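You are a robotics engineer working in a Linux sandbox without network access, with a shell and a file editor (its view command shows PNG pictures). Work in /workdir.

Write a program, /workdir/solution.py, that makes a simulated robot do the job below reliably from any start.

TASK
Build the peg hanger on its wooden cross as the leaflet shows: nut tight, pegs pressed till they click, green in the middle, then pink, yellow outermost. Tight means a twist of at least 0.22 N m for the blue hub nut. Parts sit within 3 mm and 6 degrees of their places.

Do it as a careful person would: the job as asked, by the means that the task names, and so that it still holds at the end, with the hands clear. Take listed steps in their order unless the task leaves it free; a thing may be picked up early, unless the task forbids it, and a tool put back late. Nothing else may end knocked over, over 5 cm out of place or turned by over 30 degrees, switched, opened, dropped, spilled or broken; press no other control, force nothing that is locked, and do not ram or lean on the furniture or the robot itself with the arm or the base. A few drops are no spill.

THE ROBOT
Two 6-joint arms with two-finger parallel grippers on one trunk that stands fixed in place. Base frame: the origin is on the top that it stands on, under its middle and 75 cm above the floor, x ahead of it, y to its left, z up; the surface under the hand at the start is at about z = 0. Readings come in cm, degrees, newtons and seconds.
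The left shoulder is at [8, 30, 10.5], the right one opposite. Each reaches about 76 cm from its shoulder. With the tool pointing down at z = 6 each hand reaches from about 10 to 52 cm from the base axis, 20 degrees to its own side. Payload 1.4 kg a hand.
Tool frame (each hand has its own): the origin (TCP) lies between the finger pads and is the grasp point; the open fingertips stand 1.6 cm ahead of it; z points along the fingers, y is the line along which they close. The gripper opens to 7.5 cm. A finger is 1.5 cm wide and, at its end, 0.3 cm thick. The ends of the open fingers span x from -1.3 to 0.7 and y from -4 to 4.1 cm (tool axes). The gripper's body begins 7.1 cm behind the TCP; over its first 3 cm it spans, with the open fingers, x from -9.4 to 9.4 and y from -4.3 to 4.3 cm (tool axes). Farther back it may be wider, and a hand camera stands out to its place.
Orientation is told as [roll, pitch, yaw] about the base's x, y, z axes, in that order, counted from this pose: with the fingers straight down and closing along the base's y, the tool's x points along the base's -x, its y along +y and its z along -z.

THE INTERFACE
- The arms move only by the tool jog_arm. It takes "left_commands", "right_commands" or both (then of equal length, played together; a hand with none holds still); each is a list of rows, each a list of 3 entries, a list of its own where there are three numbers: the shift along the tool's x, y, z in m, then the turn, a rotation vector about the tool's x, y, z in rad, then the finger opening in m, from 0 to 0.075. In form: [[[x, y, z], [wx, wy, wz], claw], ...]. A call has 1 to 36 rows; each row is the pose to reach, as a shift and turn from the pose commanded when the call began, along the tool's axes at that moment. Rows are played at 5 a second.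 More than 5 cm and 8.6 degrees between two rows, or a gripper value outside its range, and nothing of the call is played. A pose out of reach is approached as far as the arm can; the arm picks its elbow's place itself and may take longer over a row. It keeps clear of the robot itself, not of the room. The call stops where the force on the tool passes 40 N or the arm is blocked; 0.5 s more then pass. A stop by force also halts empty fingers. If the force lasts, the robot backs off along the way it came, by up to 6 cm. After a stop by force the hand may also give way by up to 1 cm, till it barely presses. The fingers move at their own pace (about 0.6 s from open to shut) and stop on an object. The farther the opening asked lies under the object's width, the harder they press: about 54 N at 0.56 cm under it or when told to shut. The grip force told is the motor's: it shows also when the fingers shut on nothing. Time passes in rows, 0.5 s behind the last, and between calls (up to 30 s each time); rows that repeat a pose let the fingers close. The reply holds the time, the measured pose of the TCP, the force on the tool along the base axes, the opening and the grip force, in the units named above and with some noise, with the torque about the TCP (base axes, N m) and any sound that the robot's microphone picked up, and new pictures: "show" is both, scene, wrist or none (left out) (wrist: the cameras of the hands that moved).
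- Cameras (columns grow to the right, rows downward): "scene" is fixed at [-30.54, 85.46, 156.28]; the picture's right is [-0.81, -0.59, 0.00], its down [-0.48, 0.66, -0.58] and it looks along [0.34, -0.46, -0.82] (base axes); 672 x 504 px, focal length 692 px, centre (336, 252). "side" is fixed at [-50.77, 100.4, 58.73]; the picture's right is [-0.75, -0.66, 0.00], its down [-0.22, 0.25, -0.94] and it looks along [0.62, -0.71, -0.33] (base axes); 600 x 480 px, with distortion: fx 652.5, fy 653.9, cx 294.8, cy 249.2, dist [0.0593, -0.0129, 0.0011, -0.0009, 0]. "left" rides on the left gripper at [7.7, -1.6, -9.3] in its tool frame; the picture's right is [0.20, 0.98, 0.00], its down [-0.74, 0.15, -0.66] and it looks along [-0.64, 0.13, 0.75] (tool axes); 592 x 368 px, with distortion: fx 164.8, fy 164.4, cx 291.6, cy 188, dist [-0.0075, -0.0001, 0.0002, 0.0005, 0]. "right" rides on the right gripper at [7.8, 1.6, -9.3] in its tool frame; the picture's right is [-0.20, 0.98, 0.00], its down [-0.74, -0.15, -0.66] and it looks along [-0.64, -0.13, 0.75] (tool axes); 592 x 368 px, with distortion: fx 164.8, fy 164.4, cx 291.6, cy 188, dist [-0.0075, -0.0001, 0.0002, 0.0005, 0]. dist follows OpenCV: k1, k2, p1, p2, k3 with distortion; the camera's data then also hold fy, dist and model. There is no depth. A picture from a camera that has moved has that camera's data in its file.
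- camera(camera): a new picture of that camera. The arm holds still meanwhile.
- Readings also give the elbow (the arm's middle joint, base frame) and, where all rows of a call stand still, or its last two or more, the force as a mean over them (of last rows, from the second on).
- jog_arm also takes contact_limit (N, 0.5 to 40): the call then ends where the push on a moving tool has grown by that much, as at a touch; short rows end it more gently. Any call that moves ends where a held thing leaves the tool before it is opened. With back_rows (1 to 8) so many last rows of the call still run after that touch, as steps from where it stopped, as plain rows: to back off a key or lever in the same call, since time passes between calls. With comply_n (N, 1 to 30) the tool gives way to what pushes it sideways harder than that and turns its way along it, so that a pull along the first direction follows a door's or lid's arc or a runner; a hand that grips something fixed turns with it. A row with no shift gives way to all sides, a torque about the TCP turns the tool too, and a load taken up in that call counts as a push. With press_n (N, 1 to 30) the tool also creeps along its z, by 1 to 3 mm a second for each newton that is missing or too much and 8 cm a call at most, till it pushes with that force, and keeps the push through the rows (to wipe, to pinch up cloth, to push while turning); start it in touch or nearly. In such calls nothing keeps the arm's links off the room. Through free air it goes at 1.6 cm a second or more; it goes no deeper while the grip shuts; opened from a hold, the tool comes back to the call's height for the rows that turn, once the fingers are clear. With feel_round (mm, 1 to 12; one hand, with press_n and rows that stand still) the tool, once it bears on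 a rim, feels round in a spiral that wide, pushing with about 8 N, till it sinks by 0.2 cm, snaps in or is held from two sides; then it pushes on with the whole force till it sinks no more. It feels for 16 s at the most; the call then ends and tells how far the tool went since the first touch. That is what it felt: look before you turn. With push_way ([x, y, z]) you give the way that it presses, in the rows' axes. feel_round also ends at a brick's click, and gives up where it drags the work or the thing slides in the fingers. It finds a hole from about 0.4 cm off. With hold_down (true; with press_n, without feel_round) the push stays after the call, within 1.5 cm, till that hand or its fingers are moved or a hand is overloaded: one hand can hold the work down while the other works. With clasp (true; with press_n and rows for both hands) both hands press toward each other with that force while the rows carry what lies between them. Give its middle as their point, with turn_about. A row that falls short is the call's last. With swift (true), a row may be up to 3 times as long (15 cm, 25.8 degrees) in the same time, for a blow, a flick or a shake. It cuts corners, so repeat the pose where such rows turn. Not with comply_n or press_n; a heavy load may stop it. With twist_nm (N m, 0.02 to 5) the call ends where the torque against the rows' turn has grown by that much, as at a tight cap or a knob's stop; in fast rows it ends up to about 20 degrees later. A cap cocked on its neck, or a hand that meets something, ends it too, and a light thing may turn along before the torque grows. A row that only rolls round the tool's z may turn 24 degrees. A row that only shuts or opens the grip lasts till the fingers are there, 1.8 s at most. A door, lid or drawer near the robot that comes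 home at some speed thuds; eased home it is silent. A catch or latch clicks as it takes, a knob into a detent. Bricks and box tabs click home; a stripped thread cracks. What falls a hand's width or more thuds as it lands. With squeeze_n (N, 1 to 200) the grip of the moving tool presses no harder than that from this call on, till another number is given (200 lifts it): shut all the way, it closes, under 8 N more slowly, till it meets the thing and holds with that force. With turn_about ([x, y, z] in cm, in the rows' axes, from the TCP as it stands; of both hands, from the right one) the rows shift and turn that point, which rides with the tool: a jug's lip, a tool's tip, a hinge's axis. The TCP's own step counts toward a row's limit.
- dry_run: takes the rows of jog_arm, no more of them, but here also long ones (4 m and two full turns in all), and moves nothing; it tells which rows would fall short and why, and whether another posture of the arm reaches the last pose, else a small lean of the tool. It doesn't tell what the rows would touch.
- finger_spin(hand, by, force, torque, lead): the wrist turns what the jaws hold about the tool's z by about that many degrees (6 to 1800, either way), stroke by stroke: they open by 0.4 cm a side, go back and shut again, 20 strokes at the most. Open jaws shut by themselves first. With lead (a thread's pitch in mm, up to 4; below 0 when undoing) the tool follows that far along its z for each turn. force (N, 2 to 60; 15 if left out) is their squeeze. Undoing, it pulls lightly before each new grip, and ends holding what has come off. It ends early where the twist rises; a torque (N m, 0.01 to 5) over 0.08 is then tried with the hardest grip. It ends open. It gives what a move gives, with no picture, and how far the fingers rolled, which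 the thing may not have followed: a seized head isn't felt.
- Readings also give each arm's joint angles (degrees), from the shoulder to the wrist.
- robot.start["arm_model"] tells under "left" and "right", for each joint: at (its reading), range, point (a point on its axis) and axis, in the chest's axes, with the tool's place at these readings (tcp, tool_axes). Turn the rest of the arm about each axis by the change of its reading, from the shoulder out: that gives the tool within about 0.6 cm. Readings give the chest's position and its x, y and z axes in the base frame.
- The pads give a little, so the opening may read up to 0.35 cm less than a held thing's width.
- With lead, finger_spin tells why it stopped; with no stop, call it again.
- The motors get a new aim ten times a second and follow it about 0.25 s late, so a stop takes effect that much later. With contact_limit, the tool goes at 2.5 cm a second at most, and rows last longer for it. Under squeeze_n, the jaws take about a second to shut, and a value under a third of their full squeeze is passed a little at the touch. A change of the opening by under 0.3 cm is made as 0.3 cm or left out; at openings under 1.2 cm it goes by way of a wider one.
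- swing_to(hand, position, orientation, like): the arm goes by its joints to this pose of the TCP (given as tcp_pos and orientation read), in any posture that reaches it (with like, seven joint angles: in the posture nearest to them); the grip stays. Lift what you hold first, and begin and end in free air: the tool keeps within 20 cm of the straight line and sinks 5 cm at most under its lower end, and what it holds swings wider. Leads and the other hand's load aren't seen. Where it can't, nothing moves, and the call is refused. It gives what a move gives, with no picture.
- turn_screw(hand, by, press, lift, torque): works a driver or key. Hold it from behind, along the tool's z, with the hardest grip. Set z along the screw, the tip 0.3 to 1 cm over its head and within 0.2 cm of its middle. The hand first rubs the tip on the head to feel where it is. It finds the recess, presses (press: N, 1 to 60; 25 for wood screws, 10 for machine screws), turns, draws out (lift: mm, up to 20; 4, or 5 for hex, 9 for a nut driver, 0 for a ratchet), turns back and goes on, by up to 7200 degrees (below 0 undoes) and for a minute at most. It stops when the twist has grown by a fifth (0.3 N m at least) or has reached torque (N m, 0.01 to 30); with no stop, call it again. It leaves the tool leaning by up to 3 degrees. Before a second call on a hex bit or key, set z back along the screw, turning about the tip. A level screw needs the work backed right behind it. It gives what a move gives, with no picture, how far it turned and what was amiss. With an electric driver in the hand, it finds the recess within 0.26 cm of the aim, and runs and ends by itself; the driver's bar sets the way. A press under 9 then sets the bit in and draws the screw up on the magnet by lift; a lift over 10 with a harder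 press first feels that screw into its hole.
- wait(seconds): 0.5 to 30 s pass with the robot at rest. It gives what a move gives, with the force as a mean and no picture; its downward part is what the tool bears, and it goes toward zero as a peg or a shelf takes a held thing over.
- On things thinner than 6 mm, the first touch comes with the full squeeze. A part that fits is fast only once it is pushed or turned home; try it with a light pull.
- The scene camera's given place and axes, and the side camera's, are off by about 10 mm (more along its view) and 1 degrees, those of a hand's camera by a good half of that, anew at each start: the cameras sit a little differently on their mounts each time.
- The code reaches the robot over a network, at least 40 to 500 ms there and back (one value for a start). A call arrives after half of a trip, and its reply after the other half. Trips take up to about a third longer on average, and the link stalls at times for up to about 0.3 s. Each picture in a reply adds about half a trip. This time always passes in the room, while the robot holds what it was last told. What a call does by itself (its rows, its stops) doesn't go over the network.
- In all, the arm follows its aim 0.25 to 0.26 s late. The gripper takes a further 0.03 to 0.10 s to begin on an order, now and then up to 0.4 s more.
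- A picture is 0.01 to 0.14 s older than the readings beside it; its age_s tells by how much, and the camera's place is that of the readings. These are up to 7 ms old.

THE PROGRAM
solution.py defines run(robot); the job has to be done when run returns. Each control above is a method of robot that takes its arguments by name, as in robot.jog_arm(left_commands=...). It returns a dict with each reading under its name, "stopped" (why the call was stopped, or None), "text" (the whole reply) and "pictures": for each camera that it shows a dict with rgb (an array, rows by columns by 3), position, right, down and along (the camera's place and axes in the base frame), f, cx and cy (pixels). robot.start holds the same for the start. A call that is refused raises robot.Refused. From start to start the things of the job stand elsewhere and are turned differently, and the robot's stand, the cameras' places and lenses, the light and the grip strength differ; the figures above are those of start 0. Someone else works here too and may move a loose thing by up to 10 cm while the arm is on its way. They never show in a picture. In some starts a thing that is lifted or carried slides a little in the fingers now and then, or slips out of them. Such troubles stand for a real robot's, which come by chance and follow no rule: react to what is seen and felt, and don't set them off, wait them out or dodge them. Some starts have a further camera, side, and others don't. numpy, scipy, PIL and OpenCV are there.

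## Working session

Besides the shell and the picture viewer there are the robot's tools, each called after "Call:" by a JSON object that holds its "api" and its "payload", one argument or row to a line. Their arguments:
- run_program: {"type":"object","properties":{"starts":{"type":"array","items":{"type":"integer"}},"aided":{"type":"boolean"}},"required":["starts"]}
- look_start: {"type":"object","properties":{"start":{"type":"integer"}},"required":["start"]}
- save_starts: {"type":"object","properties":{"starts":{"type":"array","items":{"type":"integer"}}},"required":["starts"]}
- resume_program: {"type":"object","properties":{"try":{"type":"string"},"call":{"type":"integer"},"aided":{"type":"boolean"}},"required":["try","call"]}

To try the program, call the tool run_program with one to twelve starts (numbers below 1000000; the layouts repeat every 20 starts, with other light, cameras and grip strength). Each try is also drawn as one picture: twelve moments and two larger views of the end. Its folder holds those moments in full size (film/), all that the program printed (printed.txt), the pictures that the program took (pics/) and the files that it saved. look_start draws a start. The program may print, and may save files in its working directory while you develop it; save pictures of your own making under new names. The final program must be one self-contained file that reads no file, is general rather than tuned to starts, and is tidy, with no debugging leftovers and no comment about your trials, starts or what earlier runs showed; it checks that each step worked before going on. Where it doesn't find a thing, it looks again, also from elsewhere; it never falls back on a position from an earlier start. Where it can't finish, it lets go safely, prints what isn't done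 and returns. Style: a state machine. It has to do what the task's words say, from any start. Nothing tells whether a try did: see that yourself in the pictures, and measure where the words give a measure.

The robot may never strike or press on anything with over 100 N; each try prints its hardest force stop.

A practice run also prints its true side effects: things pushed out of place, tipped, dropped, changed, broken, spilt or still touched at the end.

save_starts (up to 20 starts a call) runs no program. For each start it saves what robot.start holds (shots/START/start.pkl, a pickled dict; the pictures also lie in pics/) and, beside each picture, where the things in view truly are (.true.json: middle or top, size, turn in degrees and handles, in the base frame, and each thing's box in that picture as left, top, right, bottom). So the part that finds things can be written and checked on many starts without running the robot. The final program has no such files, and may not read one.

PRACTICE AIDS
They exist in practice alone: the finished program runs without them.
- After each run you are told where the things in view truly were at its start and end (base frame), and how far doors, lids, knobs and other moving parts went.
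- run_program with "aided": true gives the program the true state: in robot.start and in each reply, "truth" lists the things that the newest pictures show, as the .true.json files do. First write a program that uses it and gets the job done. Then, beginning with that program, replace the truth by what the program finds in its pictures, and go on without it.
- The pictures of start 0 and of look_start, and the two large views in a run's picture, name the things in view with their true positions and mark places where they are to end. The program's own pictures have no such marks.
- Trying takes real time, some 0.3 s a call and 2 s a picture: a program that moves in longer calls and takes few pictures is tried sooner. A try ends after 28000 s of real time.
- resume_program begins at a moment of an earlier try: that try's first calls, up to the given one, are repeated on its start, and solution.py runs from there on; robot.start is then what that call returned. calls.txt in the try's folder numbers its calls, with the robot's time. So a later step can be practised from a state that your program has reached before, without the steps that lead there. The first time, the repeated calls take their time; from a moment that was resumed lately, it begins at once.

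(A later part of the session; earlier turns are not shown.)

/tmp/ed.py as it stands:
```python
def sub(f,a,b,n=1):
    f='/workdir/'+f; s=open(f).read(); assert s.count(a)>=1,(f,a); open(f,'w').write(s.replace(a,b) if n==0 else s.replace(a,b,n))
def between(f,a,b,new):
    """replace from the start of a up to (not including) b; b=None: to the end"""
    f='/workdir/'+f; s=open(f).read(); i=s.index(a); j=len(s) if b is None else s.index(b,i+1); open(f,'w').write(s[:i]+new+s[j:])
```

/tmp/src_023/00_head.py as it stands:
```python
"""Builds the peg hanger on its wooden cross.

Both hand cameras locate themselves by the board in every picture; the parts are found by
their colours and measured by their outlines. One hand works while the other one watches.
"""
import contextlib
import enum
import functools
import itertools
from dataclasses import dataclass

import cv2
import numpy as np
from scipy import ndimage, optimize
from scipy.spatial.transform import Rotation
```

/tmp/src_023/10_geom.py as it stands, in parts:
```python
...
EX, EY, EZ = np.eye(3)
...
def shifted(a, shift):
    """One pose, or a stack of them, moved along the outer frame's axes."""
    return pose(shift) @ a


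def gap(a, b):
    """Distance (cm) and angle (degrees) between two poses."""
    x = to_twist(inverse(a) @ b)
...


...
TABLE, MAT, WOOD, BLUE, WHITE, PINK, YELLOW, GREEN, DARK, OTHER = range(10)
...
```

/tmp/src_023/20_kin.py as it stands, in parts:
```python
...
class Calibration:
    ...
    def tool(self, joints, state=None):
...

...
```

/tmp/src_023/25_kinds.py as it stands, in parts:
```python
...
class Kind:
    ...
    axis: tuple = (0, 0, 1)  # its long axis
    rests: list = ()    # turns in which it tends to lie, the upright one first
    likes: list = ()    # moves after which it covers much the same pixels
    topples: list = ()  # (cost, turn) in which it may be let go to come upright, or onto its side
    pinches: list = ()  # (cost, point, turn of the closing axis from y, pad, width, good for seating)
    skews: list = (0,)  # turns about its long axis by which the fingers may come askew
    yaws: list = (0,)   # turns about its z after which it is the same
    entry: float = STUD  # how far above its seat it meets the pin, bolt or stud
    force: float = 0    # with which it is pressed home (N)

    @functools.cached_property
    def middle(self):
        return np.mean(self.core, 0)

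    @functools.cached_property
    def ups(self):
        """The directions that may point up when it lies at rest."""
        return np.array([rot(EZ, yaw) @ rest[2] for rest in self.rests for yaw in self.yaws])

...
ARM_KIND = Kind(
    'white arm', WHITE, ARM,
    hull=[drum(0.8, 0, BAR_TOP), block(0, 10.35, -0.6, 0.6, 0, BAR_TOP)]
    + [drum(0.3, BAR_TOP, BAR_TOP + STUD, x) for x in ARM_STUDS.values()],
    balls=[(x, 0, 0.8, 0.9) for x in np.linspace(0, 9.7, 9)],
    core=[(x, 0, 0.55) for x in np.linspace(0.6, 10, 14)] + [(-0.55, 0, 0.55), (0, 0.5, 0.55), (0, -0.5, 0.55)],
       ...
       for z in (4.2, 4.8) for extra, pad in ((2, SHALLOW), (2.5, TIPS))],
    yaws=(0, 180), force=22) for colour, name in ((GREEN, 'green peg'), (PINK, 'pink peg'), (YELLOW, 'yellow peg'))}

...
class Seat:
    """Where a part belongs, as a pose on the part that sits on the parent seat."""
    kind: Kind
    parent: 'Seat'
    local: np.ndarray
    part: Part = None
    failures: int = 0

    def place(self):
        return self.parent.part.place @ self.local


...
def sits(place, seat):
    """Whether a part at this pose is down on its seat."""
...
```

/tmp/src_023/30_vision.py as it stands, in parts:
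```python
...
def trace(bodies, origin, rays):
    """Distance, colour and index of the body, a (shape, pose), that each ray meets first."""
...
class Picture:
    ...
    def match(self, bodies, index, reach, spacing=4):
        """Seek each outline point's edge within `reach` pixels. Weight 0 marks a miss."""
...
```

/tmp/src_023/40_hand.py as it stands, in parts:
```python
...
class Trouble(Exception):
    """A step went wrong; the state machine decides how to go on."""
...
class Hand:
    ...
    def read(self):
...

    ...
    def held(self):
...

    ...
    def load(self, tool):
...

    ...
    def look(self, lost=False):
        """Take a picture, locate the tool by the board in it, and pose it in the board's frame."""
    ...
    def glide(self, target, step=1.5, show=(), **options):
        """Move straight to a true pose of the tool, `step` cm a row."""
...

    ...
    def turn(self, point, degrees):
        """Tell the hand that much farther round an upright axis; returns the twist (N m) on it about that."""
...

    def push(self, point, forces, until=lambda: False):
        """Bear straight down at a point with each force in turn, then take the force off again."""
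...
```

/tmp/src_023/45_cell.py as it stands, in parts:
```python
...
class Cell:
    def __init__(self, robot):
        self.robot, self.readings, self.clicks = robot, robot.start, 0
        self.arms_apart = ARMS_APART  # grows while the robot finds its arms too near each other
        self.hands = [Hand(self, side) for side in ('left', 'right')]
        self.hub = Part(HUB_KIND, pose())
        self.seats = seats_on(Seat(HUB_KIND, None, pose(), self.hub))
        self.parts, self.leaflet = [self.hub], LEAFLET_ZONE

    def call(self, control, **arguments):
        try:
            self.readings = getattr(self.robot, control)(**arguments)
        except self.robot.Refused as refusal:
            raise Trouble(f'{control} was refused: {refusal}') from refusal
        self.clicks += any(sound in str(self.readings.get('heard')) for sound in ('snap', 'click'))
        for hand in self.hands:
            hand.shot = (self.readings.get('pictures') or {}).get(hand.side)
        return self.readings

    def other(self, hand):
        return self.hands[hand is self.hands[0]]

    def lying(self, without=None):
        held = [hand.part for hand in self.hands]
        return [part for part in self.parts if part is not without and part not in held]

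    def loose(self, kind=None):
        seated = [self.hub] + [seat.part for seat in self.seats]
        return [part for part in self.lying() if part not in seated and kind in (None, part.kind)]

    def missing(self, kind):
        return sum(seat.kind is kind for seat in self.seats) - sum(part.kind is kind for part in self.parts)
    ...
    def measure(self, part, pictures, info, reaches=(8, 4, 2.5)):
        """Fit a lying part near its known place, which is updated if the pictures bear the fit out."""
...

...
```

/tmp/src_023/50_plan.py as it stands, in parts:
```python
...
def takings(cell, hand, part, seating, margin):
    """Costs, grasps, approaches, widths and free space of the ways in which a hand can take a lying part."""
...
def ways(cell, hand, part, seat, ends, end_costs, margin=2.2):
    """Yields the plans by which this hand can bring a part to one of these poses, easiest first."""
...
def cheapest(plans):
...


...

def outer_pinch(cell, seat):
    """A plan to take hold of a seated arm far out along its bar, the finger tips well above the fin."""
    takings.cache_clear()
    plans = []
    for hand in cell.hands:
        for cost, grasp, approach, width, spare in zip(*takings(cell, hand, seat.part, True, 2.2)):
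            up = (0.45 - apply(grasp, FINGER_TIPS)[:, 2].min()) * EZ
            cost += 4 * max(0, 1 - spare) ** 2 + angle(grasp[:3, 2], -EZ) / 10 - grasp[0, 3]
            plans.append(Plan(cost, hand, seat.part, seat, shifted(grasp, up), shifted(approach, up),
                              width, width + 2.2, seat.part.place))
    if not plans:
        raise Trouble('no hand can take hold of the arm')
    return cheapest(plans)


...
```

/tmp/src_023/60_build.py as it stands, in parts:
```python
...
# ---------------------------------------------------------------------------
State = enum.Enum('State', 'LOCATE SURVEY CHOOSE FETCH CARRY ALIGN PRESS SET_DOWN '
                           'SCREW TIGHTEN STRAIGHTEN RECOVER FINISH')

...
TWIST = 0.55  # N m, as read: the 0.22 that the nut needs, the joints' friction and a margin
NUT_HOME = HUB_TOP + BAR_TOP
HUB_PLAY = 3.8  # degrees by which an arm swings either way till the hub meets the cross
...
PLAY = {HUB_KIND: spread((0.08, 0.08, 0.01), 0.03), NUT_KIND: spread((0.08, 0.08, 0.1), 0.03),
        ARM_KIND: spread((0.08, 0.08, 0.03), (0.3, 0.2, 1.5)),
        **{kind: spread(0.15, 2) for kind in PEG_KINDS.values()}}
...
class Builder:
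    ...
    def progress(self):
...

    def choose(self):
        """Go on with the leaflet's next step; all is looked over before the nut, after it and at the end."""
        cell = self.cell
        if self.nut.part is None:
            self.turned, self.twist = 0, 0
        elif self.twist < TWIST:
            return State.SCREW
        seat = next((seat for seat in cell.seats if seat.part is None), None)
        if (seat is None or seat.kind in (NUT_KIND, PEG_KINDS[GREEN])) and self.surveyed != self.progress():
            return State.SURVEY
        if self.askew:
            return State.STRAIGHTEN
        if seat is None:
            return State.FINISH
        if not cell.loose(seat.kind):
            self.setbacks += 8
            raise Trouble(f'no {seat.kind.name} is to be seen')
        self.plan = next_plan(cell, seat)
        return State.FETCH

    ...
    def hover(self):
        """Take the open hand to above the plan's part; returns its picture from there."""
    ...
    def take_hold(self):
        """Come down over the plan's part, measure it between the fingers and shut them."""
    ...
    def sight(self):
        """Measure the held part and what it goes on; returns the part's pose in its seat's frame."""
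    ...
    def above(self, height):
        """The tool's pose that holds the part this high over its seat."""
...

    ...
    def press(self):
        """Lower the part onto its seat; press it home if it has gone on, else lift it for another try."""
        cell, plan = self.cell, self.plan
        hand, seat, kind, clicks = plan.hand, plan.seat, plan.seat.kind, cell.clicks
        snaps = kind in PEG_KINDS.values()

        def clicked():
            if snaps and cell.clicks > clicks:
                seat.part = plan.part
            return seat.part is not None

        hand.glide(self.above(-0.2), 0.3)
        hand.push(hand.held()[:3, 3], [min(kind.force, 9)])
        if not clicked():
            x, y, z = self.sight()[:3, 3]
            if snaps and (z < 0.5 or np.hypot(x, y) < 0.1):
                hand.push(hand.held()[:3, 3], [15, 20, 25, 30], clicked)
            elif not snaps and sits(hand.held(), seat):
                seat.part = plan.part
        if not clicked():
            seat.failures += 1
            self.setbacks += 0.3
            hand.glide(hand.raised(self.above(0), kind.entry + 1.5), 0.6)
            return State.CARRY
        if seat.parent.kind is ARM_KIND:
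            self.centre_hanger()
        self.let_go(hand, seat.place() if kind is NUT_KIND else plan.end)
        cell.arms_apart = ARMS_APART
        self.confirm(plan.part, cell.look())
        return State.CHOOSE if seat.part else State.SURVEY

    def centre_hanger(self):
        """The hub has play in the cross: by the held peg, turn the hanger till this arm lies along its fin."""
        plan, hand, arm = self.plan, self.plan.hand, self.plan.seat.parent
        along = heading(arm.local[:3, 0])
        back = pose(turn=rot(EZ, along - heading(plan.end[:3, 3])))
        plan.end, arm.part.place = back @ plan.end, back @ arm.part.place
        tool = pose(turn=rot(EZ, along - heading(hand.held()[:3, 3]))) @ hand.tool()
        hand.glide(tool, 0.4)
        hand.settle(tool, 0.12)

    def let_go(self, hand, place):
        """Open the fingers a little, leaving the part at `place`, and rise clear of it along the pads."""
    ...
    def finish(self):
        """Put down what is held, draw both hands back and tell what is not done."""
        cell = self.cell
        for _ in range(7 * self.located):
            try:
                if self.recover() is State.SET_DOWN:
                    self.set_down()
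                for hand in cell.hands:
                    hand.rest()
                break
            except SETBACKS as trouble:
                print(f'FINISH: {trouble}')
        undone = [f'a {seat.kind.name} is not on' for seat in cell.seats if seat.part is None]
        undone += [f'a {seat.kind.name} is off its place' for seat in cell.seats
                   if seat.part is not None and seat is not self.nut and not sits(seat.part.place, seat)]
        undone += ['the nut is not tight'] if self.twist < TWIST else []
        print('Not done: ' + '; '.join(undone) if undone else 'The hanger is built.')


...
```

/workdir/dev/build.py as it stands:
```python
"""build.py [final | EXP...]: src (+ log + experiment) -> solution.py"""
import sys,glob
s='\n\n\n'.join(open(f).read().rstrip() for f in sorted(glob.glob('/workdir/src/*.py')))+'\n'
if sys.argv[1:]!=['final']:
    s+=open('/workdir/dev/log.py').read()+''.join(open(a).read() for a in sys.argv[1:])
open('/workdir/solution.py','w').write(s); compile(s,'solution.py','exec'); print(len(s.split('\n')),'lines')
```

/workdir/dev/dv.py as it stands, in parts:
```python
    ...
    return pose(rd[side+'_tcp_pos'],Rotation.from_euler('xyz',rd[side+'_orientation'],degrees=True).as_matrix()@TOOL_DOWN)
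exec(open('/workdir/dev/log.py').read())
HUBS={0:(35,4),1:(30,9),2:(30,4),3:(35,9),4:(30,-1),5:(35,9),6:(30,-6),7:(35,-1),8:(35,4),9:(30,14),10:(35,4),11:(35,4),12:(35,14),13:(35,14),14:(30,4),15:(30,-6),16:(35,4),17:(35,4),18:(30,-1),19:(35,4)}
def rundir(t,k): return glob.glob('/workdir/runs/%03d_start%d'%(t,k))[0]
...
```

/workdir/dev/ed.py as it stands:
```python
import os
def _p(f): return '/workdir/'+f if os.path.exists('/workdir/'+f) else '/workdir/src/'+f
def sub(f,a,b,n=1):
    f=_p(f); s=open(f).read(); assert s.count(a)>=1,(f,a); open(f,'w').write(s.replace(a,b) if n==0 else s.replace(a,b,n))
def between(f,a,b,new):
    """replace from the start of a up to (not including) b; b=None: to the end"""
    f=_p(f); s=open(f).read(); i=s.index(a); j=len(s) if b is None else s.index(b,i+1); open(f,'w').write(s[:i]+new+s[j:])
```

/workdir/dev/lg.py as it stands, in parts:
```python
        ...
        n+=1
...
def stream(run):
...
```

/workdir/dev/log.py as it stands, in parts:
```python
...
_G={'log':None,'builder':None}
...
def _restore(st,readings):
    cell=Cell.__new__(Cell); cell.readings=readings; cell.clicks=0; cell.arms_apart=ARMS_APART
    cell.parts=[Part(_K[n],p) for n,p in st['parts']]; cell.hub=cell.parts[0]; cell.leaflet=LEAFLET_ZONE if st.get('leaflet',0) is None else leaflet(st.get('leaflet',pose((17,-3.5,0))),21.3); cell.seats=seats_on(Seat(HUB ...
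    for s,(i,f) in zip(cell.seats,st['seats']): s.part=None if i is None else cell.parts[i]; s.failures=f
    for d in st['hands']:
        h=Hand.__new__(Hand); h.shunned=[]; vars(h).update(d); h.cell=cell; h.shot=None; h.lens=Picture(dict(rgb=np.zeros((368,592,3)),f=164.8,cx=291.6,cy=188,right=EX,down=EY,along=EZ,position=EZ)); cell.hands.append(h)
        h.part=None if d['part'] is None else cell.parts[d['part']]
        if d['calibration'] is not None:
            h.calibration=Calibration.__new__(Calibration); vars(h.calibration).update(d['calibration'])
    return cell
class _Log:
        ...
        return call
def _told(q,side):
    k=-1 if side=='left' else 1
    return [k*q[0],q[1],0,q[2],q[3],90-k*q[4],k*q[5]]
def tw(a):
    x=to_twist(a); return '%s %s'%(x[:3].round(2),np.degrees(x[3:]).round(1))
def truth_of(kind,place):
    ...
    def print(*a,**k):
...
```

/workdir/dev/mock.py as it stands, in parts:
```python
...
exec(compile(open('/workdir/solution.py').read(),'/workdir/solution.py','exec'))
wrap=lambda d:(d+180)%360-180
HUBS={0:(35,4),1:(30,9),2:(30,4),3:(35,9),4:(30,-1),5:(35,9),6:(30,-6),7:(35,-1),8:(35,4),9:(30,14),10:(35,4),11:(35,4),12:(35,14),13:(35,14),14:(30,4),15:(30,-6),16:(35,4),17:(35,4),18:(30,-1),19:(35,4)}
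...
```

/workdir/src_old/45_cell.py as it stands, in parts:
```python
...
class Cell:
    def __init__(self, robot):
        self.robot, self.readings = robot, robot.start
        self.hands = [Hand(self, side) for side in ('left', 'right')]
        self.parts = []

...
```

View /workdir/runs/023_start116/film.png

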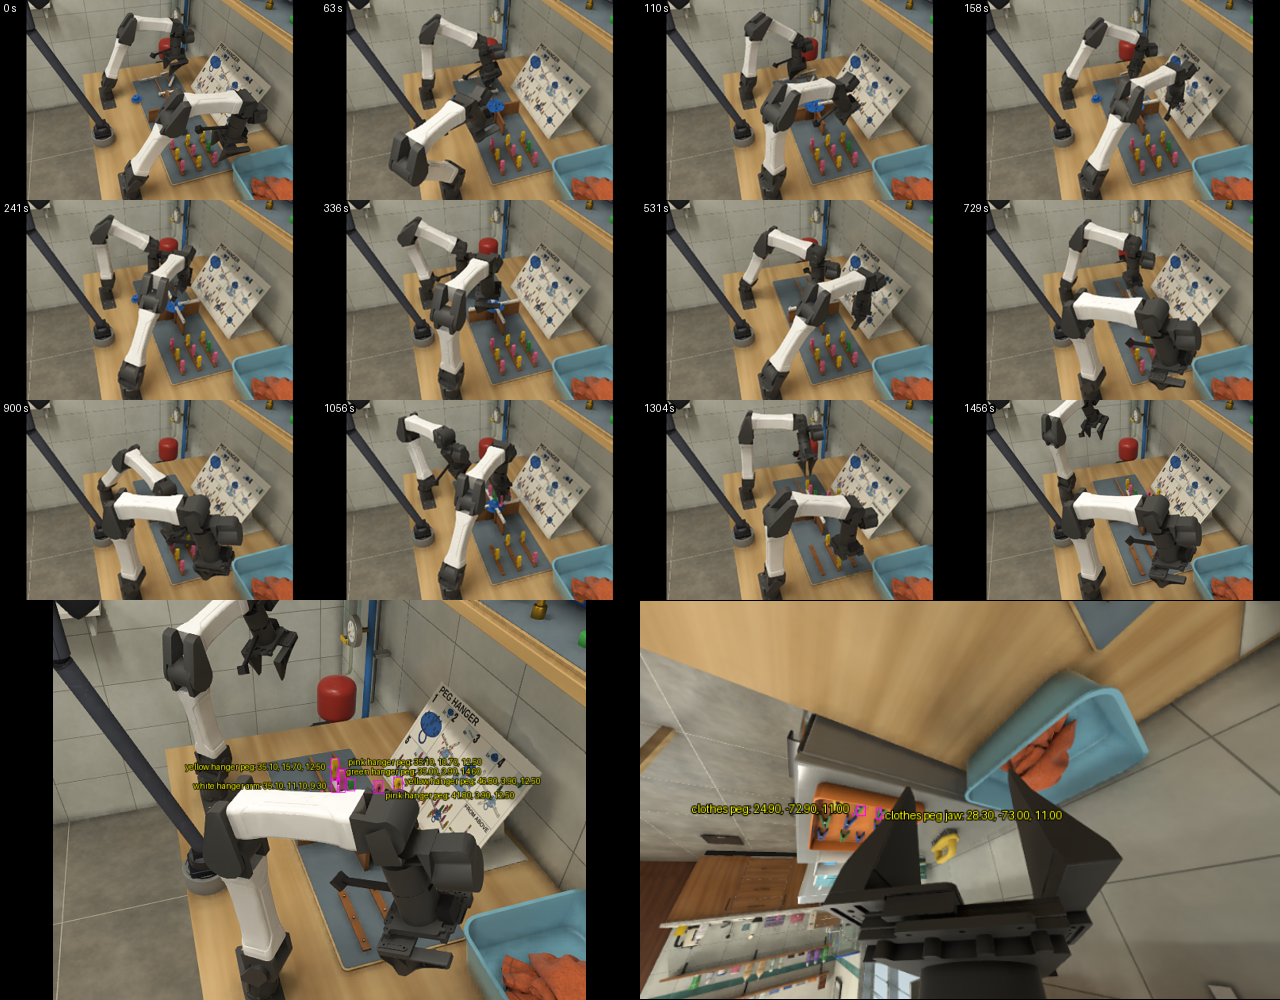

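```bash
cd /workdir; grep -n -B16 -A8 'pop' runs/023_start116/trace.txt | cut -c1-200; grep -l ' pop' runs/*/trace.txt; cat > dev/t75.py <<'E'
exec(open('/workdir/dev/dv.py').read())
t,k,lo,hi=map(int,sys.argv[1:5]); n=0
for name,kw,r in lg.stream(rundir(t,k)):
    if r is None or name=='start': continue
    n+=1
    if lo<=n<=hi:
        for s in('left','right'):
            rows=kw.get(s+'_commands')
            if rows and (np.abs(rows[-1][0]).max()>0 or len(rows)==1):
                print(n,s,'rows',len(rows),np.array(rows[-1][0])*100,np.degrees(rows[-1][1]),rows[-1][2],'| pos',r[s+'_tcp_pos'],r[s+'_orientation'],'F',r[s+'_contact_force'],'M',r[s+'_torque'],'w',r[s+'_width'],r.get('heard'))
        if len(sys.argv)>5: print(r['text'][:int(sys.argv[5])].split('\n')[0])
E
python dev/t75.py 23 116 384 395 | cut -c1-260
```

```text
215-    measure 366 yellow peg sup 0.50/10 [ -0.49 -30.97   4.52] y-89.4 t0.2
216-    shut 373 1.2 57.6
217-CARRY n=375 t=908 cpu=99 
218-    sight 377 [0.12 0.32 3.55] [-0.5 -0.6 -0. ] [ 6.71 -0.54 16.07] y178.9 t0.6 F [2.1, -1.5, 0.1]
219-ALIGN n=377 t=917 cpu=100 left pink peg cost 1.1 seat grasp [0.6  0.   4.08] lean 25/25 open 3.4 end [ 6.81 -0.2   9.42]
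220-    sight 380 [-0.06 -0.14  1.23] [0.4 0.2 0. ] [ 6.86 -0.08 13.76] y179.2 t0.5 F [1.4, -1.8, 0.7]
221-    sight 381 [-0.15 -0.1   1.82] [0.5 0.1 0.3] [ 6.94 -0.14 14.36] y179.4 t0.5 F [-1.2, 0.9, -0.9]
222-    sight 382 [ 0.07 -0.04  1.34] [-0.   0.6  0.4] [ 6.7  -0.24 13.89] y179.4 t0.8 F [-0.1, 1.0, -1.1]
223-PRESS n=382 t=926 cpu=102 
224-    push 384 F [0.6, -0.4, 10.7]
225-    push 385 F [-1.3, 0.8, 0.5]
226-    sight 386 [-0.03 -0.03  0.06] [-0.1  0.4 -0. ] [ 6.81 -0.28 12.6 ] y178.8 t0.7 F [-1.3, 1.7, -0.2]
227-    push 387 F [-1.4, 1.6, 12.9]
228-    ! 388 snap None 
229-    push 388 F [-0.8, 1.9, 18.7]
230-    push 389 F [1.7, -1.5, 2.1]
231:    ! 390 pop None 
232-    ! 393 snap None 
233-CHOOSE n=395 t=948 cpu=103 
234-FETCH n=395 t=948 cpu=105 right pink peg cost 2.8 seat grasp [-0.56  0.    3.89] lean 36/36 open 3.5 end [0.09 6.74 9.54]
235-    measure 399 pink peg sup 1.00/8 [ -0.57 -25.08   4.47] y96.4 t0.6
236-    shut 401 1.2 58.3
237-CARRY n=403 t=965 cpu=105 
238-    sight 406 [ 0.39 -0.23  4.1 ] [ 0.6 -0.3  0.3] [ 0.16  7.07 16.67] y89.2 t0.3 F [1.2, 1.2, 1.2]
239-ALIGN n=406 t=976 cpu=107 right pink peg cost 1.4 seat grasp [-0.75  0.03  3.79] lean 36/35 open 3.4 end [-0.07  6.64  9.47]
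runs/023_start116/trace.txt
384 left rows 4 [2.82 0.41 2.12] [-2.32  6.65  1.86] 0.0 | pos [41.46, 3.85, 13.44] [3.6, -25.2, -5.5] F [0.6, -0.4, 10.7] M [0.01, -0.06, 0.02] w 1.2 None
385 left rows 4 [-2.57 -0.23 -2.45] [ 2.32 -6.65 -1.86] 0.0 | pos [41.53, 3.89, 13.59] [3.7, -25.6, -5.5] F [-1.3, 0.8, 0.5] M [-0.01, 0.0, 0.01] w 1.2 None
386 left rows 1 [0. 0. 0.] [0. 0. 0.] 0.0 | pos [41.52, 3.87, 13.59] [3.7, -25.6, -5.5] F [-1.3, 1.7, -0.2] M [0.0, -0.02, 0.02] w 1.2 None
386 right rows 1 [0. 0. 0.] [0. 0. 0.] 0.0 | pos [51.0, -12.07, 16.5] [-6.0, -32.6, 50.0] F [0.4, -1.2, -0.3] M [0.0, 0.03, -0.03] w 0.0 None
387 left rows 5 [4.76 0.8  3.32] [-3.93 11.18  3.02] 0.0 | pos [41.28, 3.71, 13.33] [3.9, -24.5, -5.8] F [-1.4, 1.6, 12.9] M [-0.05, -0.15, -0.02] w 1.2 None
388 left rows 3 [1.42 0.21 1.19] [-1.34  3.75  0.89] 0.0 | pos [41.2, 3.8, 13.16] [4.0, -24.3, -5.9] F [-0.8, 1.9, 18.7] M [-0.11, -0.3, -0.02] w 1.2 snap
389 left rows 7 [-5.11 -0.3  -5.77] [  5.28 -14.92  -3.91] 0.0 | pos [41.48, 3.8, 13.49] [3.8, -25.4, -5.7] F [1.7, -1.5, 2.1] M [0.0, -0.06, 0.0] w 1.2 None
390 left rows 1 [0.03 0.31 0.  ] [-1.17  0.07 -2.5 ] 0.0 | pos [41.51, 3.9, 13.44] [3.7, -25.6, -3.9] F [1.1, -0.2, 0.9] M [-0.02, 0.02, -0.1] w 1.2 pop
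391 left rows 1 [ 0.02  0.21 -0.06] [-0.5   0.16 -0.86] 0.0 | pos [41.55, 3.98, 13.47] [3.2, -25.6, -2.5] F [-0.3, 0.1, 0.2] M [-0.05, -0.04, -0.05] w 1.2 None
392 left rows 1 [ 0.06  0.13 -0.05] [-0.39  0.08  0.4 ] 0.0 | pos [41.48, 4.03, 13.53] [3.6, -25.6, -2.7] F [3.1, -2.3, 0.9] M [0.0, 0.03, -0.03] w 1.2 None
393 left rows 1 [0. 0. 0.] [0. 0. 0.] 0.023 | pos [41.52, 4.08, 13.5] [3.7, -25.6, -2.5] F [0.1, -0.2, -0.1] M [-0.04, -0.02, -0.05] w 2.3 snap
394 left rows 2 [-0.62  0.05 -1.4 ] [ 0.19 -0.01  0.18] 0.023 | pos [41.3, 4.2, 14.93] [4.0, -25.1, -2.5] F [-4.2, 2.4, -3.6] M [-0.08, -0.03, -0.01] w 2.3 None
395 left rows 4 [-1.82  0.16 -3.5 ] [ 0.49 -0.52  0.14] 0.023 | pos [41.48, 4.2, 18.9] [3.6, -25.6, -2.7] F [-3.3, 1.1, -1.9] M [-0.01, -0.02, 0.03] w 2.3 None
```

```bash
cd /workdir; export OMP_NUM_THREADS=1; python - <<'E'
import re,numpy as np
for k in (100,102,105,106,108,112,113,116,117,119):
    out=[];last=None;kind=None
    for l in open(f'runs/023_start{k}/trace.txt'):
        if l.startswith('ALIGN'): kind=l.split()[5]
        m=re.match(r'\s+sight \d+ \[[^]]*\] \[[^]]*\] \[([^]]*)\]',l)
        if m: last=np.array(m.group(1).split(),float)
        if l.startswith('CHOOSE') and kind in('pink','yellow'):
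            out.append('%+.1f'%((np.degrees(np.arctan2(last[1],last[0]))+45)%90-45)); kind=None
    print(k,' '.join(out[:4]),'|',' '.join(out[4:]))
E
cat > dev/t76.py <<'E'
exec(open('/workdir/dev/dv.py').read())
for t,k in((23,116),(23,117)):
  for name,kw,r in lg.stream(rundir(t,k)):
    if r is not None and r.get('heard'): print(k,repr(r['heard']),[l for l in r['text'].split('\n') if 'heard' in l])
E
python dev/t76.py | sort | uniq -c; cat runs/0*/trace.txt | grep '    ! ' | grep -v eased | awk '{print $3,$4}' | sort | uniq -c | sort -rn | head
```

```text
100 -0.6 +0.2 +0.1 +0.3 | -0.1 +0.1 +0.0 -0.1
102 -2.2 -0.9 +0.6 +0.7 | +0.1 +2.7 +0.6 +1.4
105 +0.2 -0.5 -0.4 -0.9 | -0.2 -0.0 +1.6 +0.1
106 -1.0 +0.2 -0.2 +1.0 | -0.3 +0.1 -0.1 +0.3
108 -1.1 -0.2 -0.2 +0.8 | -0.0 +1.2 -0.3 +0.5
112 -0.9 -0.9 +0.7 +0.5 | +0.0 -0.5 +1.1 +0.2
113 -1.2 +0.4 -0.1 +0.8 | -0.9 +0.7 +0.3 +0.2
116 -2.4 +0.6 +0.2 +0.9 | -0.9 -0.8 -0.1 +0.7
117 -1.7 +0.2 -0.2 +0.5 | -0.2 +0.1 +0.2 -0.1
119 -0.4 +2.0 +0.5 +0.7 | +2.9 +0.7 +2.9 -1.0
      1 116 'pop' ['heard: pop']
     10 116 'snap' ['heard: snap']
      9 117 'snap' ['heard: snap']
    432 snap None
    285 None None
     59 None stopped
      1 thud, thud
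      1 thud stopped
      1 pop None
```

```bash
cd /workdir; export OMP_NUM_THREADS=1; cat > dev/t77.py <<'E'
exec(open('/workdir/dev/dv.py').read())
t,k=map(int,sys.argv[1:3]); want=set(map(int,sys.argv[3:])); n=0
for name,kw,r in lg.stream(rundir(t,k)):
    if r is None or name=='start': continue
    n+=1
    if n in want:
        print(n,{s:len(kw[s+'_commands']) for s in('left','right') if s+'_commands' in kw},[l[:330] for l in r['text'].split('\n') if not l.startswith(('left_','right_','chest','time'))][:3])
        for s in('left','right'): print('    ',s,r[s+'_tcp_pos'],r[s+'_joint angles'],'F',r[s+'_contact_force'])
E
python dev/t77.py 23 116 59 60 84 416 417 418 419 420
```

```text
59 {'left': 2} ["left joints allow a turn about the tool's z of: [180.0, -60.0]"]
     left [42.33, 30.09, 6.64] [1.7, 31.9, 0.0, 77.0, 76.4, 106.1, 55.0] F [-3.7, 0.8, -1.8]
     right [49.38, -5.53, 13.43] [27.5, 31.9, 0.0, 64.4, 53.8, 76.0, -32.9] F [-1.1, -0.2, -0.3]
60 {'left': 31} ['left hand out of reach, approached as far as the arm can: row 26 (row 26: the arm would meet the other arm; short by 0.7 cm and 2.0 degrees)', "left joints allow a turn about the tool's z of: [80.0, -150.0]"]
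     left [37.43, 3.15, 16.76] [41.9, 31.2, 0.0, 54.0, 82.0, 85.4, -32.1] F [-2.6, 2.5, -1.1]
     right [49.38, -5.52, 13.43] [27.5, 31.9, 0.0, 64.4, 53.8, 76.0, -32.9] F [-0.1, -0.9, -0.2]
84 {'left': 35, 'right': 35} ['right hand out of reach, approached as far as the arm can: row 33 (row 33: the arm would meet the other arm; short by 0.6 cm and 0.0 degrees)', "left joints allow a turn about the tool's z of: [0.0, -40.0]", "right joints allow a turn about the tool's z of: [130.0, 0.0]"]
     left [27.81, 18.54, 6.58] [19.7, -1.5, 0.0, 119.3, 62.9, 92.9, 76.0] F [1.4, -0.2, 0.0]
     right [40.15, 10.09, 13.53] [49.6, 37.6, 0.0, 55.9, 53.0, 86.7, -12.6] F [1.7, 2.0, 0.3]
416 {'left': 4, 'right': 4} ["left joints allow a turn about the tool's z of: [10.0, -60.0]", "right joints allow a turn about the tool's z of: [160.0, -80.0]"]
     left [25.12, 23.01, 15.73] [33.3, -23.4, 0.0, 116.6, 72.5, 118.3, 55.9] F [0.7, 0.7, 0.3]
     right [34.75, 11.72, 19.85] [52.3, 33.1, 0.0, 49.7, 62.7, 71.7, -35.3] F [-2.0, -2.7, -1.7]
417 {'right': 22} ['right hand out of reach, approached as far as the arm can: row 1 (row 1: the arm would meet the other arm; short by 1.8 cm and 1.0 degrees)', "right joints allow a turn about the tool's z of: [160.0, 0.0]"]
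     left [25.11, 23.01, 15.72] [33.4, -23.4, 0.0, 116.6, 72.5, 118.3, 56.0] F [1.2, -0.1, -0.2]
     right [34.77, 11.67, 21.99] [52.2, 34.9, 0.0, 41.9, 67.8, 71.7, -35.4] F [-1.8, -2.2, -2.8]
418 {'left': 9} ["left joints allow a turn about the tool's z of: [0.0, -60.0]", 'stops so far: 1', 'stopped in row 1 (left hand): the arm was blocked (arm near the other arm); the commanded pose is now the measured one']
     left [25.11, 23.03, 15.73] [33.3, -23.4, 0.0, 116.6, 72.5, 118.3, 55.9] F [0.2, 0.0, 0.1]
     right [34.8, 11.65, 22.04] [52.2, 34.9, 0.0, 41.8, 67.8, 71.7, -35.4] F [0.2, 0.1, 0.4]
419 {'left': 9} ["left joints allow a turn about the tool's z of: [120.0, -120.0]", 'stops so far: 1']
     left [25.68, 46.57, 24.86] [-40.0, -10.3, 0.0, 85.6, 79.4, 90.1, -0.2] F [-1.1, -0.8, -1.4]
     right [34.8, 11.66, 22.03] [52.2, 34.9, 0.0, 41.8, 67.8, 71.7, -35.4] F [-0.5, -0.2, 0.2]
420 {'right': 21} ["right joints allow a turn about the tool's z of: [120.0, -120.0]", 'stops so far: 1']
     left [25.68, 46.58, 24.88] [-40.0, -10.2, 0.0, 85.6, 79.4, 90.2, -0.2] F [-0.1, -0.3, -1.1]
     right [26.07, -46.55, 24.97] [-39.5, -9.5, 0.0, 84.8, 79.6, 90.0, -0.2] F [2.0, -0.8, 1.4]
```

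```bash
cd /workdir; python - <<'E'
exec(open('/workdir/dev/ed.py').read())
sub('25_kinds.py',"""    force: float = 0    # with which it is pressed home (N)
""","""    force: float = 0    # with which it is pressed home (N)
    snaps: bool = False
""")
sub('25_kinds.py',"""    yaws=(0, 180), force=22) for colour, name in ((GREEN, 'green peg'), (PINK, 'pink peg'), (YELLOW, 'yellow peg'))}""",
"""    yaws=(0, 180), force=22, snaps=True)
    for colour, name in ((GREEN, 'green peg'), (PINK, 'pink peg'), (YELLOW, 'yellow peg'))}""")
sub('25_kinds.py',"""    failures: int = 0

    def place(self):
        return self.parent.part.place @ self.local
""","""    clicked: bool = False
    failures: int = 0
    second_presses: int = 0

    def place(self):
        return self.parent.part.place @ self.local

    def unclicked(self):
        \"\"\"Whether a peg stands here that has not been heard to click, or has popped since.\"\"\"
        return self.kind.snaps and self.part is not None and not self.clicked
""")
sub('45_cell.py',"self.robot, self.readings, self.clicks = robot, robot.start, 0","self.robot, self.readings = robot, robot.start")
sub('45_cell.py',"""        self.clicks += any(sound in str(self.readings.get('heard')) for sound in ('snap', 'click'))
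        for hand in self.hands:
            hand.shot = (self.readings.get('pictures') or {}).get(hand.side)
        return self.readings
""","""        for hand in self.hands:
            hand.shot = (self.readings.get('pictures') or {}).get(hand.side)
        for sound in re.findall('snap|click|pop', str(self.readings.get('heard'))):
            self.note_click(sound != 'pop')
        return self.readings

    def note_click(self, clicked):
        \"\"\"A peg has clicked home or popped loose: it is the one at the stud that a hand is nearest to.\"\"\"
        studs = [seat for seat in self.seats if seat.kind.snaps and seat.parent.part]
        if studs:
            seat, hand = min(itertools.product(studs, self.hands),
                             key=lambda pair: gap(shifted(pair[0].place(), 4.2 * EZ), pair[1].tool())[0])
            seat.clicked = clicked
            if clicked and seat.part is None and hand.part and hand.part.kind is seat.kind:
                seat.part = hand.part
""")
sub('00_head.py',"import itertools\n","import itertools\nimport re\n")
sub('50_plan.py',"def outer_pinch(cell, seat):",'''def in_place(cell, seat):
    """A plan to take hold of a seated peg so as to press it again."""
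    takings.cache_clear()
    plan = cheapest(next(ways(cell, hand, seat.part, seat, seat.part.place[None], np.zeros(1)), None)
                    for hand in cell.hands)
    if plan is None:
        raise Trouble(f'no hand can take hold of the {seat.kind.name}')
    return plan


def outer_pinch(cell, seat):''')
sub('60_build.py',"""ALIGN PRESS SET_DOWN '
                           'SCREW""","""ALIGN PRESS PRESS_AGAIN '
                           'SET_DOWN SCREW""")
sub('60_build.py',"NUT_HOME = ","PUSHES = (15, 20, 25, 30)  # N, one after the other till a peg clicks\nNUT_HOME = ")
sub('60_build.py',"""        seat = next((seat for seat in cell.seats if seat.part is None), None)
        if (seat is None or""","""        if self.to_press_again():
            return State.PRESS_AGAIN
        seat = next((seat for seat in cell.seats if seat.part is None), None)
        if (seat is None or""")
sub('60_build.py',"""    def choose(self):""","""    def to_press_again(self):
        return next((seat for seat in self.cell.seats if seat.unclicked() and seat.second_presses < 2), None)

    def choose(self):""")
between('60_build.py',"        hand, seat, kind, clicks = plan.hand","            seat.failures += 1","""        hand, seat, kind = plan.hand, plan.seat, plan.seat.kind
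        hand.glide(self.above(-0.2), 0.3)
        hand.push(hand.held()[:3, 3], [min(kind.force, 9)])
        if seat.part is None:
            x, y, z = self.sight()[:3, 3]
            if kind.snaps and (z < 0.5 or np.hypot(x, y) < 0.1):
                hand.push(hand.held()[:3, 3], PUSHES, lambda: seat.part is not None)
            elif not kind.snaps and sits(hand.held(), seat):
                seat.part = plan.part
        if seat.part is None:
""")
sub('60_build.py',"        if seat.parent.kind is ARM_KIND:\n            self.centre_hanger()","        if kind.colour == YELLOW:\n            self.centre_hanger()")
sub('60_build.py',"    def centre_hanger(self):",'''    def press_again(self):
        """Take hold of a peg that stands on its stud unclicked, and press it home."""
        cell, seat = self.cell, self.to_press_again()
        seat.second_presses += 1
        self.plan = in_place(cell, seat)
        hand = self.plan.hand
        cell.measure(seat.part, [self.hover()], PLAY[seat.kind])
        self.take_hold()
        hand.push(hand.held()[:3, 3], (9, *PUSHES), lambda: seat.clicked)
        self.let_go(hand, seat.place())
        return State.SURVEY

    def centre_hanger(self):''')
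sub('60_build.py',"""        undone += ['the nut is not tight']""","""        undone += [f'a {seat.kind.name} has not clicked' for seat in cell.seats if seat.unclicked()]
        undone += ['the nut is not tight']""")
sub('dev/log.py',"s.failures=f\n","s.failures=f; s.clicked=s.part is not None\n")
E
sed -n '/def press(self)/,/def let_go/p' src/60_build.py; awk 'length>120{print FILENAME":"FNR": "$0}' src/*.py; grep -n clicks src/*.py; grep -n '^[A-Z_]* n=' runs/023_start116/trace.txt | sed -n '/n=375/,/n=403/p' | cut -c1-60; grep -n 'n=382\|^38[0-9]' runs/023_start116/calls.txt | cut -c1-100 | head
```

```text
    def press(self):
        """Lower the part onto its seat; press it home if it has gone on, else lift it for another try."""
        cell, plan = self.cell, self.plan
        hand, seat, kind = plan.hand, plan.seat, plan.seat.kind
        hand.glide(self.above(-0.2), 0.3)
        hand.push(hand.held()[:3, 3], [min(kind.force, 9)])
        if seat.part is None:
            x, y, z = self.sight()[:3, 3]
            if kind.snaps and (z < 0.5 or np.hypot(x, y) < 0.1):
                hand.push(hand.held()[:3, 3], PUSHES, lambda: seat.part is not None)
            elif not kind.snaps and sits(hand.held(), seat):
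                seat.part = plan.part
        if seat.part is None:
            seat.failures += 1
            self.setbacks += 0.3
            hand.glide(hand.raised(self.above(0), kind.entry + 1.5), 0.6)
            return State.CARRY
        if kind.colour == YELLOW:
            self.centre_hanger()
        self.let_go(hand, seat.place() if kind is NUT_KIND else plan.end)
        cell.arms_apart = ARMS_APART
        self.confirm(plan.part, cell.look())
        return State.CHOOSE if seat.part else State.SURVEY

    def press_again(self):
        """Take hold of a peg that stands on its stud unclicked, and press it home."""
        cell, seat = self.cell, self.to_press_again()
        seat.second_presses += 1
        self.plan = in_place(cell, seat)
        hand = self.plan.hand
        cell.measure(seat.part, [self.hover()], PLAY[seat.kind])
        self.take_hold()
        hand.push(hand.held()[:3, 3], (9, *PUSHES), lambda: seat.clicked)
        self.let_go(hand, seat.place())
        return State.SURVEY

    def centre_hanger(self):
        """The hub has play in the cross: by the held peg, turn the hanger till this arm lies along its fin."""
        plan, hand, arm = self.plan, self.plan.hand, self.plan.seat.parent
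        along = heading(arm.local[:3, 0])
        back = pose(turn=rot(EZ, along - heading(plan.end[:3, 3])))
        plan.end, arm.part.place = back @ plan.end, back @ arm.part.place
        tool = pose(turn=rot(EZ, along - heading(hand.held()[:3, 3]))) @ hand.tool()
        hand.glide(tool, 0.4)
        hand.settle(tool, 0.12)

    def let_go(self, hand, place):
src/60_build.py:10:PUSHES = (15, 20, 25, 30)  # N, one after the other till a peg clicks
217:CARRY n=375 t=908 cpu=99 
219:ALIGN n=377 t=917 cpu=100 left pink peg cost 1.1 seat gr
223:PRESS n=382 t=926 cpu=102 
233:CHOOSE n=395 t=948 cpu=103 
234:FETCH n=395 t=948 cpu=105 right pink peg cost 2.8 seat g
237:CARRY n=403 t=965 cpu=105 
380:380 921.8 s jog_arm
381:381 924.1 s jog_arm
382:382 926.4 s jog_arm
383:383 929.3 s jog_arm
384:384 931.0 s jog_arm
385:385 932.7 s jog_arm
386:386 933.9 s jog_arm
387:387 936.5 s jog_arm
388:388 938.0 s jog_arm
389:389 940.4 s jog_arm
```

```bash
cd /workdir; cat > dev/x6.py <<'E'

def experiment(b):
    L=_G['log']; s=L.start; hit=None; t,k,n=23,116,395
    f=open('/workdir/runs/%03d_start%d/log.pkl'%(t,k),'rb')
    while True:
        name,kw,r=_pk.load(f)
        if name=='state' and kw[0]>=n: hit=kw; break
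    b.cell=cell=_restore(hit[2],s); cell.robot=L; L.hub=np.array([35,4,0])
    for h in cell.hands: h.command=h.read()
    b.nut=cell.seats[4]; b.located=True; b.searches=1; b.plan=None; b.setbacks=0; b.turned=0; b.twist=0.6; b.mishaps=0; b.askew=[]; b.surveyed=b.progress()
    for seat in (cell.seats[6],cell.seats[5]):
        b.plan=in_place(cell,seat); hand=b.plan.hand
        cell.measure(seat.part,[b.hover()],PLAY[seat.kind]); b.take_hold()
        at=hand.held()[:3,3]
        for a in (3,3,3,3,-3,-3,-3,-3,-3,-3,-3,-3):
            m=hand.turn(at,a); print('    twist',a,round(m,2),seat.clicked)
            if not seat.clicked: break
        if not seat.clicked:
            hand.glide(shifted(hand.tool(),0.3*EZ)); cell.look(); print('    lifted',seat.clicked,truth_of(seat.kind,hand.held()))
        b.let_go(hand,seat.place()); cell.look(); print('    let go',seat.clicked,truth_of(seat.kind,seat.place()))
        st=State.CHOOSE
        while st is not State.FETCH:
            try: st=getattr(b,st.name.lower())()
            except Trouble as e: print('TROUBLE:',e); st=State.RECOVER
        print('    after',seat.clicked,seat.second_presses)
Builder.__init__=lambda b,r:None
E
python dev/build.py dev/x6.py
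```

```text
2395 lines
```

Call:
{"api": "resume_program", "payload": {
  "try": "023_start116",
  "call": 395,
  "aided": true
}}

```text
start 116: the program ran to its end; ended at 1092 s after 69 calls; force stops 0; side effects: none; picture: runs/024_start116/film.png
truly, at the start (base frame, cm): white hanger arm middle [38.2, 22.0, 2.7], turned 0.0 degrees; white hanger arm middle [44.9, 42.8, 1.0], turned 11.0 degrees; white hanger arm middle [43.4, 31.7, 2.5], turned 59.0 degrees; white hanger arm middle [31.1, 38.6, 1.8], turned -176.0 degrees; blue hub nut middle [20.3, 23.1, 2.0], turned -14.0 degrees; green hanger peg middle [41.5, -21.0, 4.5], turned -90.0 degrees; pink hanger peg middle [27.5, -15.0, 4.5], turned -90.0 degrees; pink hanger peg middle [27.5, -27.0, 4.5], turned -90.0 degrees; pink hanger peg middle [34.5, -21.0, 4.5], turned -90.0 degrees; pink hanger peg middle [41.5, -27.0, 4.5], turned -90.0 degrees; yellow hanger peg middle [27.5, -21.0, 4.5], turned -90.0 degrees; yellow hanger peg middle [34.5, -15.0, 4.5], turned -90.0 degrees; yellow hanger peg middle [34.5, -27.0, 4.5], turned -90.0 degrees; yellow hanger peg middle [41.5, -15.0, 4.5], turned -90.0 degrees; blue hanger hub middle [35.0, 4.0, 5.9], turned -90.0 degrees; pale blue wash basin middle [58.0, -48.7, 5.0], turned -90.0 degrees
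truly, at the end (base frame, cm): white hanger arm middle [42.2, 3.8, 9.3], turned 0.0 degrees; white hanger arm middle [27.9, 4.4, 9.3], turned 178.0 degrees; white hanger arm middle [34.6, -3.2, 9.3], turned -93.0 degrees; white hanger arm middle [35.4, 11.1, 9.3], turned 87.0 degrees; blue hub nut middle [35.0, 4.0, 10.8], turned 174.0 degrees; green hanger peg middle [35.0, 4.0, 14.6], turned -91.0 degrees; pink hanger peg middle [41.8, 3.8, 12.5], turned -5.0 degrees; pink hanger peg middle [27.5, -27.0, 4.5], turned -90.0 degrees; pink hanger peg middle [34.5, -21.0, 4.5], turned -90.0 degrees; pink hanger peg middle [41.5, -27.0, 4.5], turned -90.0 degrees; yellow hanger peg middle [27.5, -21.0, 4.5], turned -90.0 degrees; yellow hanger peg middle [34.5, -15.0, 4.5], turned -90.0 degrees; yellow hanger peg middle [34.5, -27.0, 4.5], turned -90.0 degrees; yellow hanger peg middle [41.5, -15.0, 4.5], turned -90.0 degrees; blue hanger hub middle [35.0, 4.0, 5.9], turned -93.0 degrees; peg hanger board middle [35.0, 4.0, 4.1], turned -90.0 degrees
truly, parts that move: tumble dryer water tank slides from 0 (shut) to 200 (open) mm: 0 at the start, 0 to 0 on the way, 0 at the end; clothes peg jaw turns from 0 (shut) to 18 (open) degrees: -0 at the start, -0 to -0 on the way, -0 at the end
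END t=1091 calls=69 cpu=13 rss=198 setbacks=0.0 {}
```

```bash
cd /workdir; grep -v '^      ' runs/024_start116/trace.txt | cut -c1-170 | head -70
```

```text
    shut 6 1.2 57.6
    twist 3 -0.05 True
    twist 3 -0.17 True
    ! 9 pop None 
    twist 3 0.02 False
    look 11 right located False [0. 0. 0.] [0. 0. 0.]
    lifted False [ 6.87  0.31 12.82] y-169.4 t1.0 | off [ 0.07 -0.09  0.02] y10.0 t1
    look 14 right located False [0. 0. 0.] [0. 0. 0.]
    let go False [ 6.81 -0.01 12.54] y1.3 t0.3 | off [ 0.01 -0.51 -0.06] y10.0 t0
CHOOSE n=14 t=973 cpu=3 
PRESS_AGAIN n=14 t=973 cpu=3 
    shut 18 1.2 58.0
    push 19 F [-1.4, 1.4, 6.2]
    ! 20 snap None 
    push 20 F [-0.3, -0.6, 12.0]
    push 21 F [0.0, -0.7, 0.0]
SURVEY n=24 t=990 cpu=4 
CHOOSE n=29 t=1010 cpu=6 
    after True 1
    shut 37 1.2 58.2
    twist 3 -0.2 True
    twist 3 -0.47 True
    twist 3 -0.38 True
    twist 3 -0.34 True
    twist -3 -0.02 True
    twist -3 -0.01 True
    twist -3 -0.0 True
    twist -3 0.32 True
    ! 46 pop None 
    twist -3 0.07 False
    look 48 right located False [0. 0. 0.] [0. 0. 0.]
    lifted False [-0.03  0.   15.24] y89.8 t0.3 | off [-0.03  0.    0.04] y-90.0 t0
    look 51 right located False [0. 0. 0.] [0. 0. 0.]
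    let go False [ 0.02 -0.1  14.54] y90.0 t0.1 | off [ 0.02 -0.1  -0.16] y-91.0 t0
CHOOSE n=51 t=1048 cpu=9 
PRESS_AGAIN n=51 t=1048 cpu=9 
    shut 57 1.2 57.9
    push 58 F [-0.2, 0.8, 7.2]
    push 59 F [0.3, 0.0, 13.3]
    ! 60 snap None 
    push 60 F [1.0, -0.4, 18.8]
    push 61 F [-4.2, 2.1, -0.1]
SURVEY n=64 t=1070 cpu=9 
CHOOSE n=69 t=1091 cpu=11 
    after True 1
END t=1091 calls=69 cpu=13 rss=198 setbacks=0.0 {}
```

```bash
cd /workdir; export OMP_NUM_THREADS=1; python dev/build.py final; grep -n -i -E 'trial|earlier run|debug|truth|open\(|pickle|_G\b|TODO|runs/|start [0-9]' solution.py; grep -n 'print(' solution.py; sed -n '/^State = /,/^PECKS/p' solution.py; timeout 560 python dev/mock.py 7 2>&1 | tail -5 | cut -c1-300
```

```text
2264 lines
1159:    def in_the_open(self, tool, rise):
1918:        hand.travel(hand.in_the_open(take, headroom(plan.part, take) + 2), [hand])
1808:                print(f'{state.name}: {trouble}')
2253:                print(f'FINISH: {trouble}')
2259:        print('Not done: ' + '; '.join(undone) if undone else 'The hanger is built.')
State = enum.Enum('State', 'LOCATE SURVEY CHOOSE FETCH CARRY ALIGN PRESS PRESS_AGAIN '
                           'SET_DOWN SCREW TIGHTEN STRAIGHTEN RECOVER FINISH')

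SETBACKS = (Trouble, ValueError)  # the latter from a fit or a plan that has nothing to go on
MAX_SETBACKS, MAX_STEPS = 30, 500
TWIST = 0.55  # N m, as read: the 0.22 that the nut needs, the joints' friction and a margin
PUSHES = (15, 20, 25, 30)  # N, one after the other till a peg clicks
NUT_HOME = HUB_TOP + BAR_TOP
HUB_PLAY = 3.8  # degrees by which an arm swings either way till the hub meets the cross
# How far a part that has been measured may have moved by itself, loose or on the hanger.
LOOSE = spread(0.2, 2)
PLAY = {HUB_KIND: spread((0.08, 0.08, 0.01), 0.03), NUT_KIND: spread((0.08, 0.08, 0.1), 0.03),
        ARM_KIND: spread((0.08, 0.08, 0.03), (0.3, 0.2, 1.5)),
        **{kind: spread(0.15, 2) for kind in PEG_KINDS.values()}}
# Spots on the table, and once more those where the kit is laid out.
TABLE_SPOTS = np.array([(x, y, 1.5) for x in range(-18, 19, 6) for y in range(-42, 48, 5)]
                       + [(x, y, 1.5) for x in range(-15, 16, 5) for y in range(15, 46, 5)]
                       + [(x, y, 4.5) for x in range(-8, 9, 4) for y in range(-32, -17, 3)])
# Offsets along and across a seat at which a part that didn't go on is tried again.
PECKS = [(0, 0), (0, 0), (0, 0.17), (0, -0.17), (0.17, 0), (-0.17, 0)]
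Traceback (most recent call last):
  File "/workdir/dev/mock.py", line 78, in <module>
    os.makedirs('/tmp/mock/'+sys.argv[1],exist_ok=True); os.chdir('/tmp/mock/'+sys.argv[1]); t=time.time(); m=Mock(int(sys.argv[1])); _G['loud']=1; run(m); print('robot s',m.t,'real',time.time()-t)
                                                                                                                                      ^^
NameError: name '_G' is not defined
```

```bash
cd /workdir; export OMP_NUM_THREADS=1; python - <<'E'
exec(open('/workdir/dev/ed.py').read())
sub('60_build.py',"""        print('Not done: ' + '; '.join(undone) if undone else 'The hanger is built.')
""","""        if undone:
            print('Not done: ' + '; '.join(undone))
        else:
            print(f'The hanger is built: every peg has clicked, and the nut has taken {self.twist:.2f} N m.')
""")
sub('60_build.py',"""        seat.second_presses += 1
""","""        print(f'PRESS_AGAIN: a {seat.kind.name} stands on its stud unclicked')
        seat.second_presses += 1
""")
sub('dev/mock.py',"wrap=lambda","_G=globals().get('_G',{})\nwrap=lambda")
E
python dev/build.py final; timeout 560 python dev/mock.py 7 2>&1 | tail -5 | cut -c1-300
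```

```text
2268 lines
           ~~~~~~~^^^^^^^^^^^^^^^^^^^^^^^^^^^^^^^^^^^^^^^^^^^^^
  File "/workdir/dev/mock.py", line 41, in reply
    r[c+'_tcp_pos']=s.T[c][:3,3].round(2).tolist(); r[c+'_orientation']=Rotation.from_matrix(s.T[c][:3,:3]@TOOL_DOWN).as_euler('xyz',degrees=True).round(1).tolist(); r[c+'_width']=s.w[c]; r[c+'_gripper_force']=54*(s.held[c] is not None); r[c+'_torque']=[0,0,s.tq]; r[c+'_joint angles']=_told(joints_f
                                                                                                                                                                                                                                                                                              ^^^^^
NameError: name '_told' is not defined
```

```bash
cd /workdir; export OMP_NUM_THREADS=1; python - <<'E'
exec(open('/workdir/dev/ed.py').read())
sub('dev/mock.py',"wrap=lambda","def _told(q,side):\n    k=-1 if side=='left' else 1\n    return [k*q[0],q[1],0,q[2],q[3],90-k*q[4],k*q[5]]\nwrap=lambda")
E
timeout 560 python dev/mock.py 7 2>&1 | tail -5 | cut -c1-300
```

```text
(no output)
```

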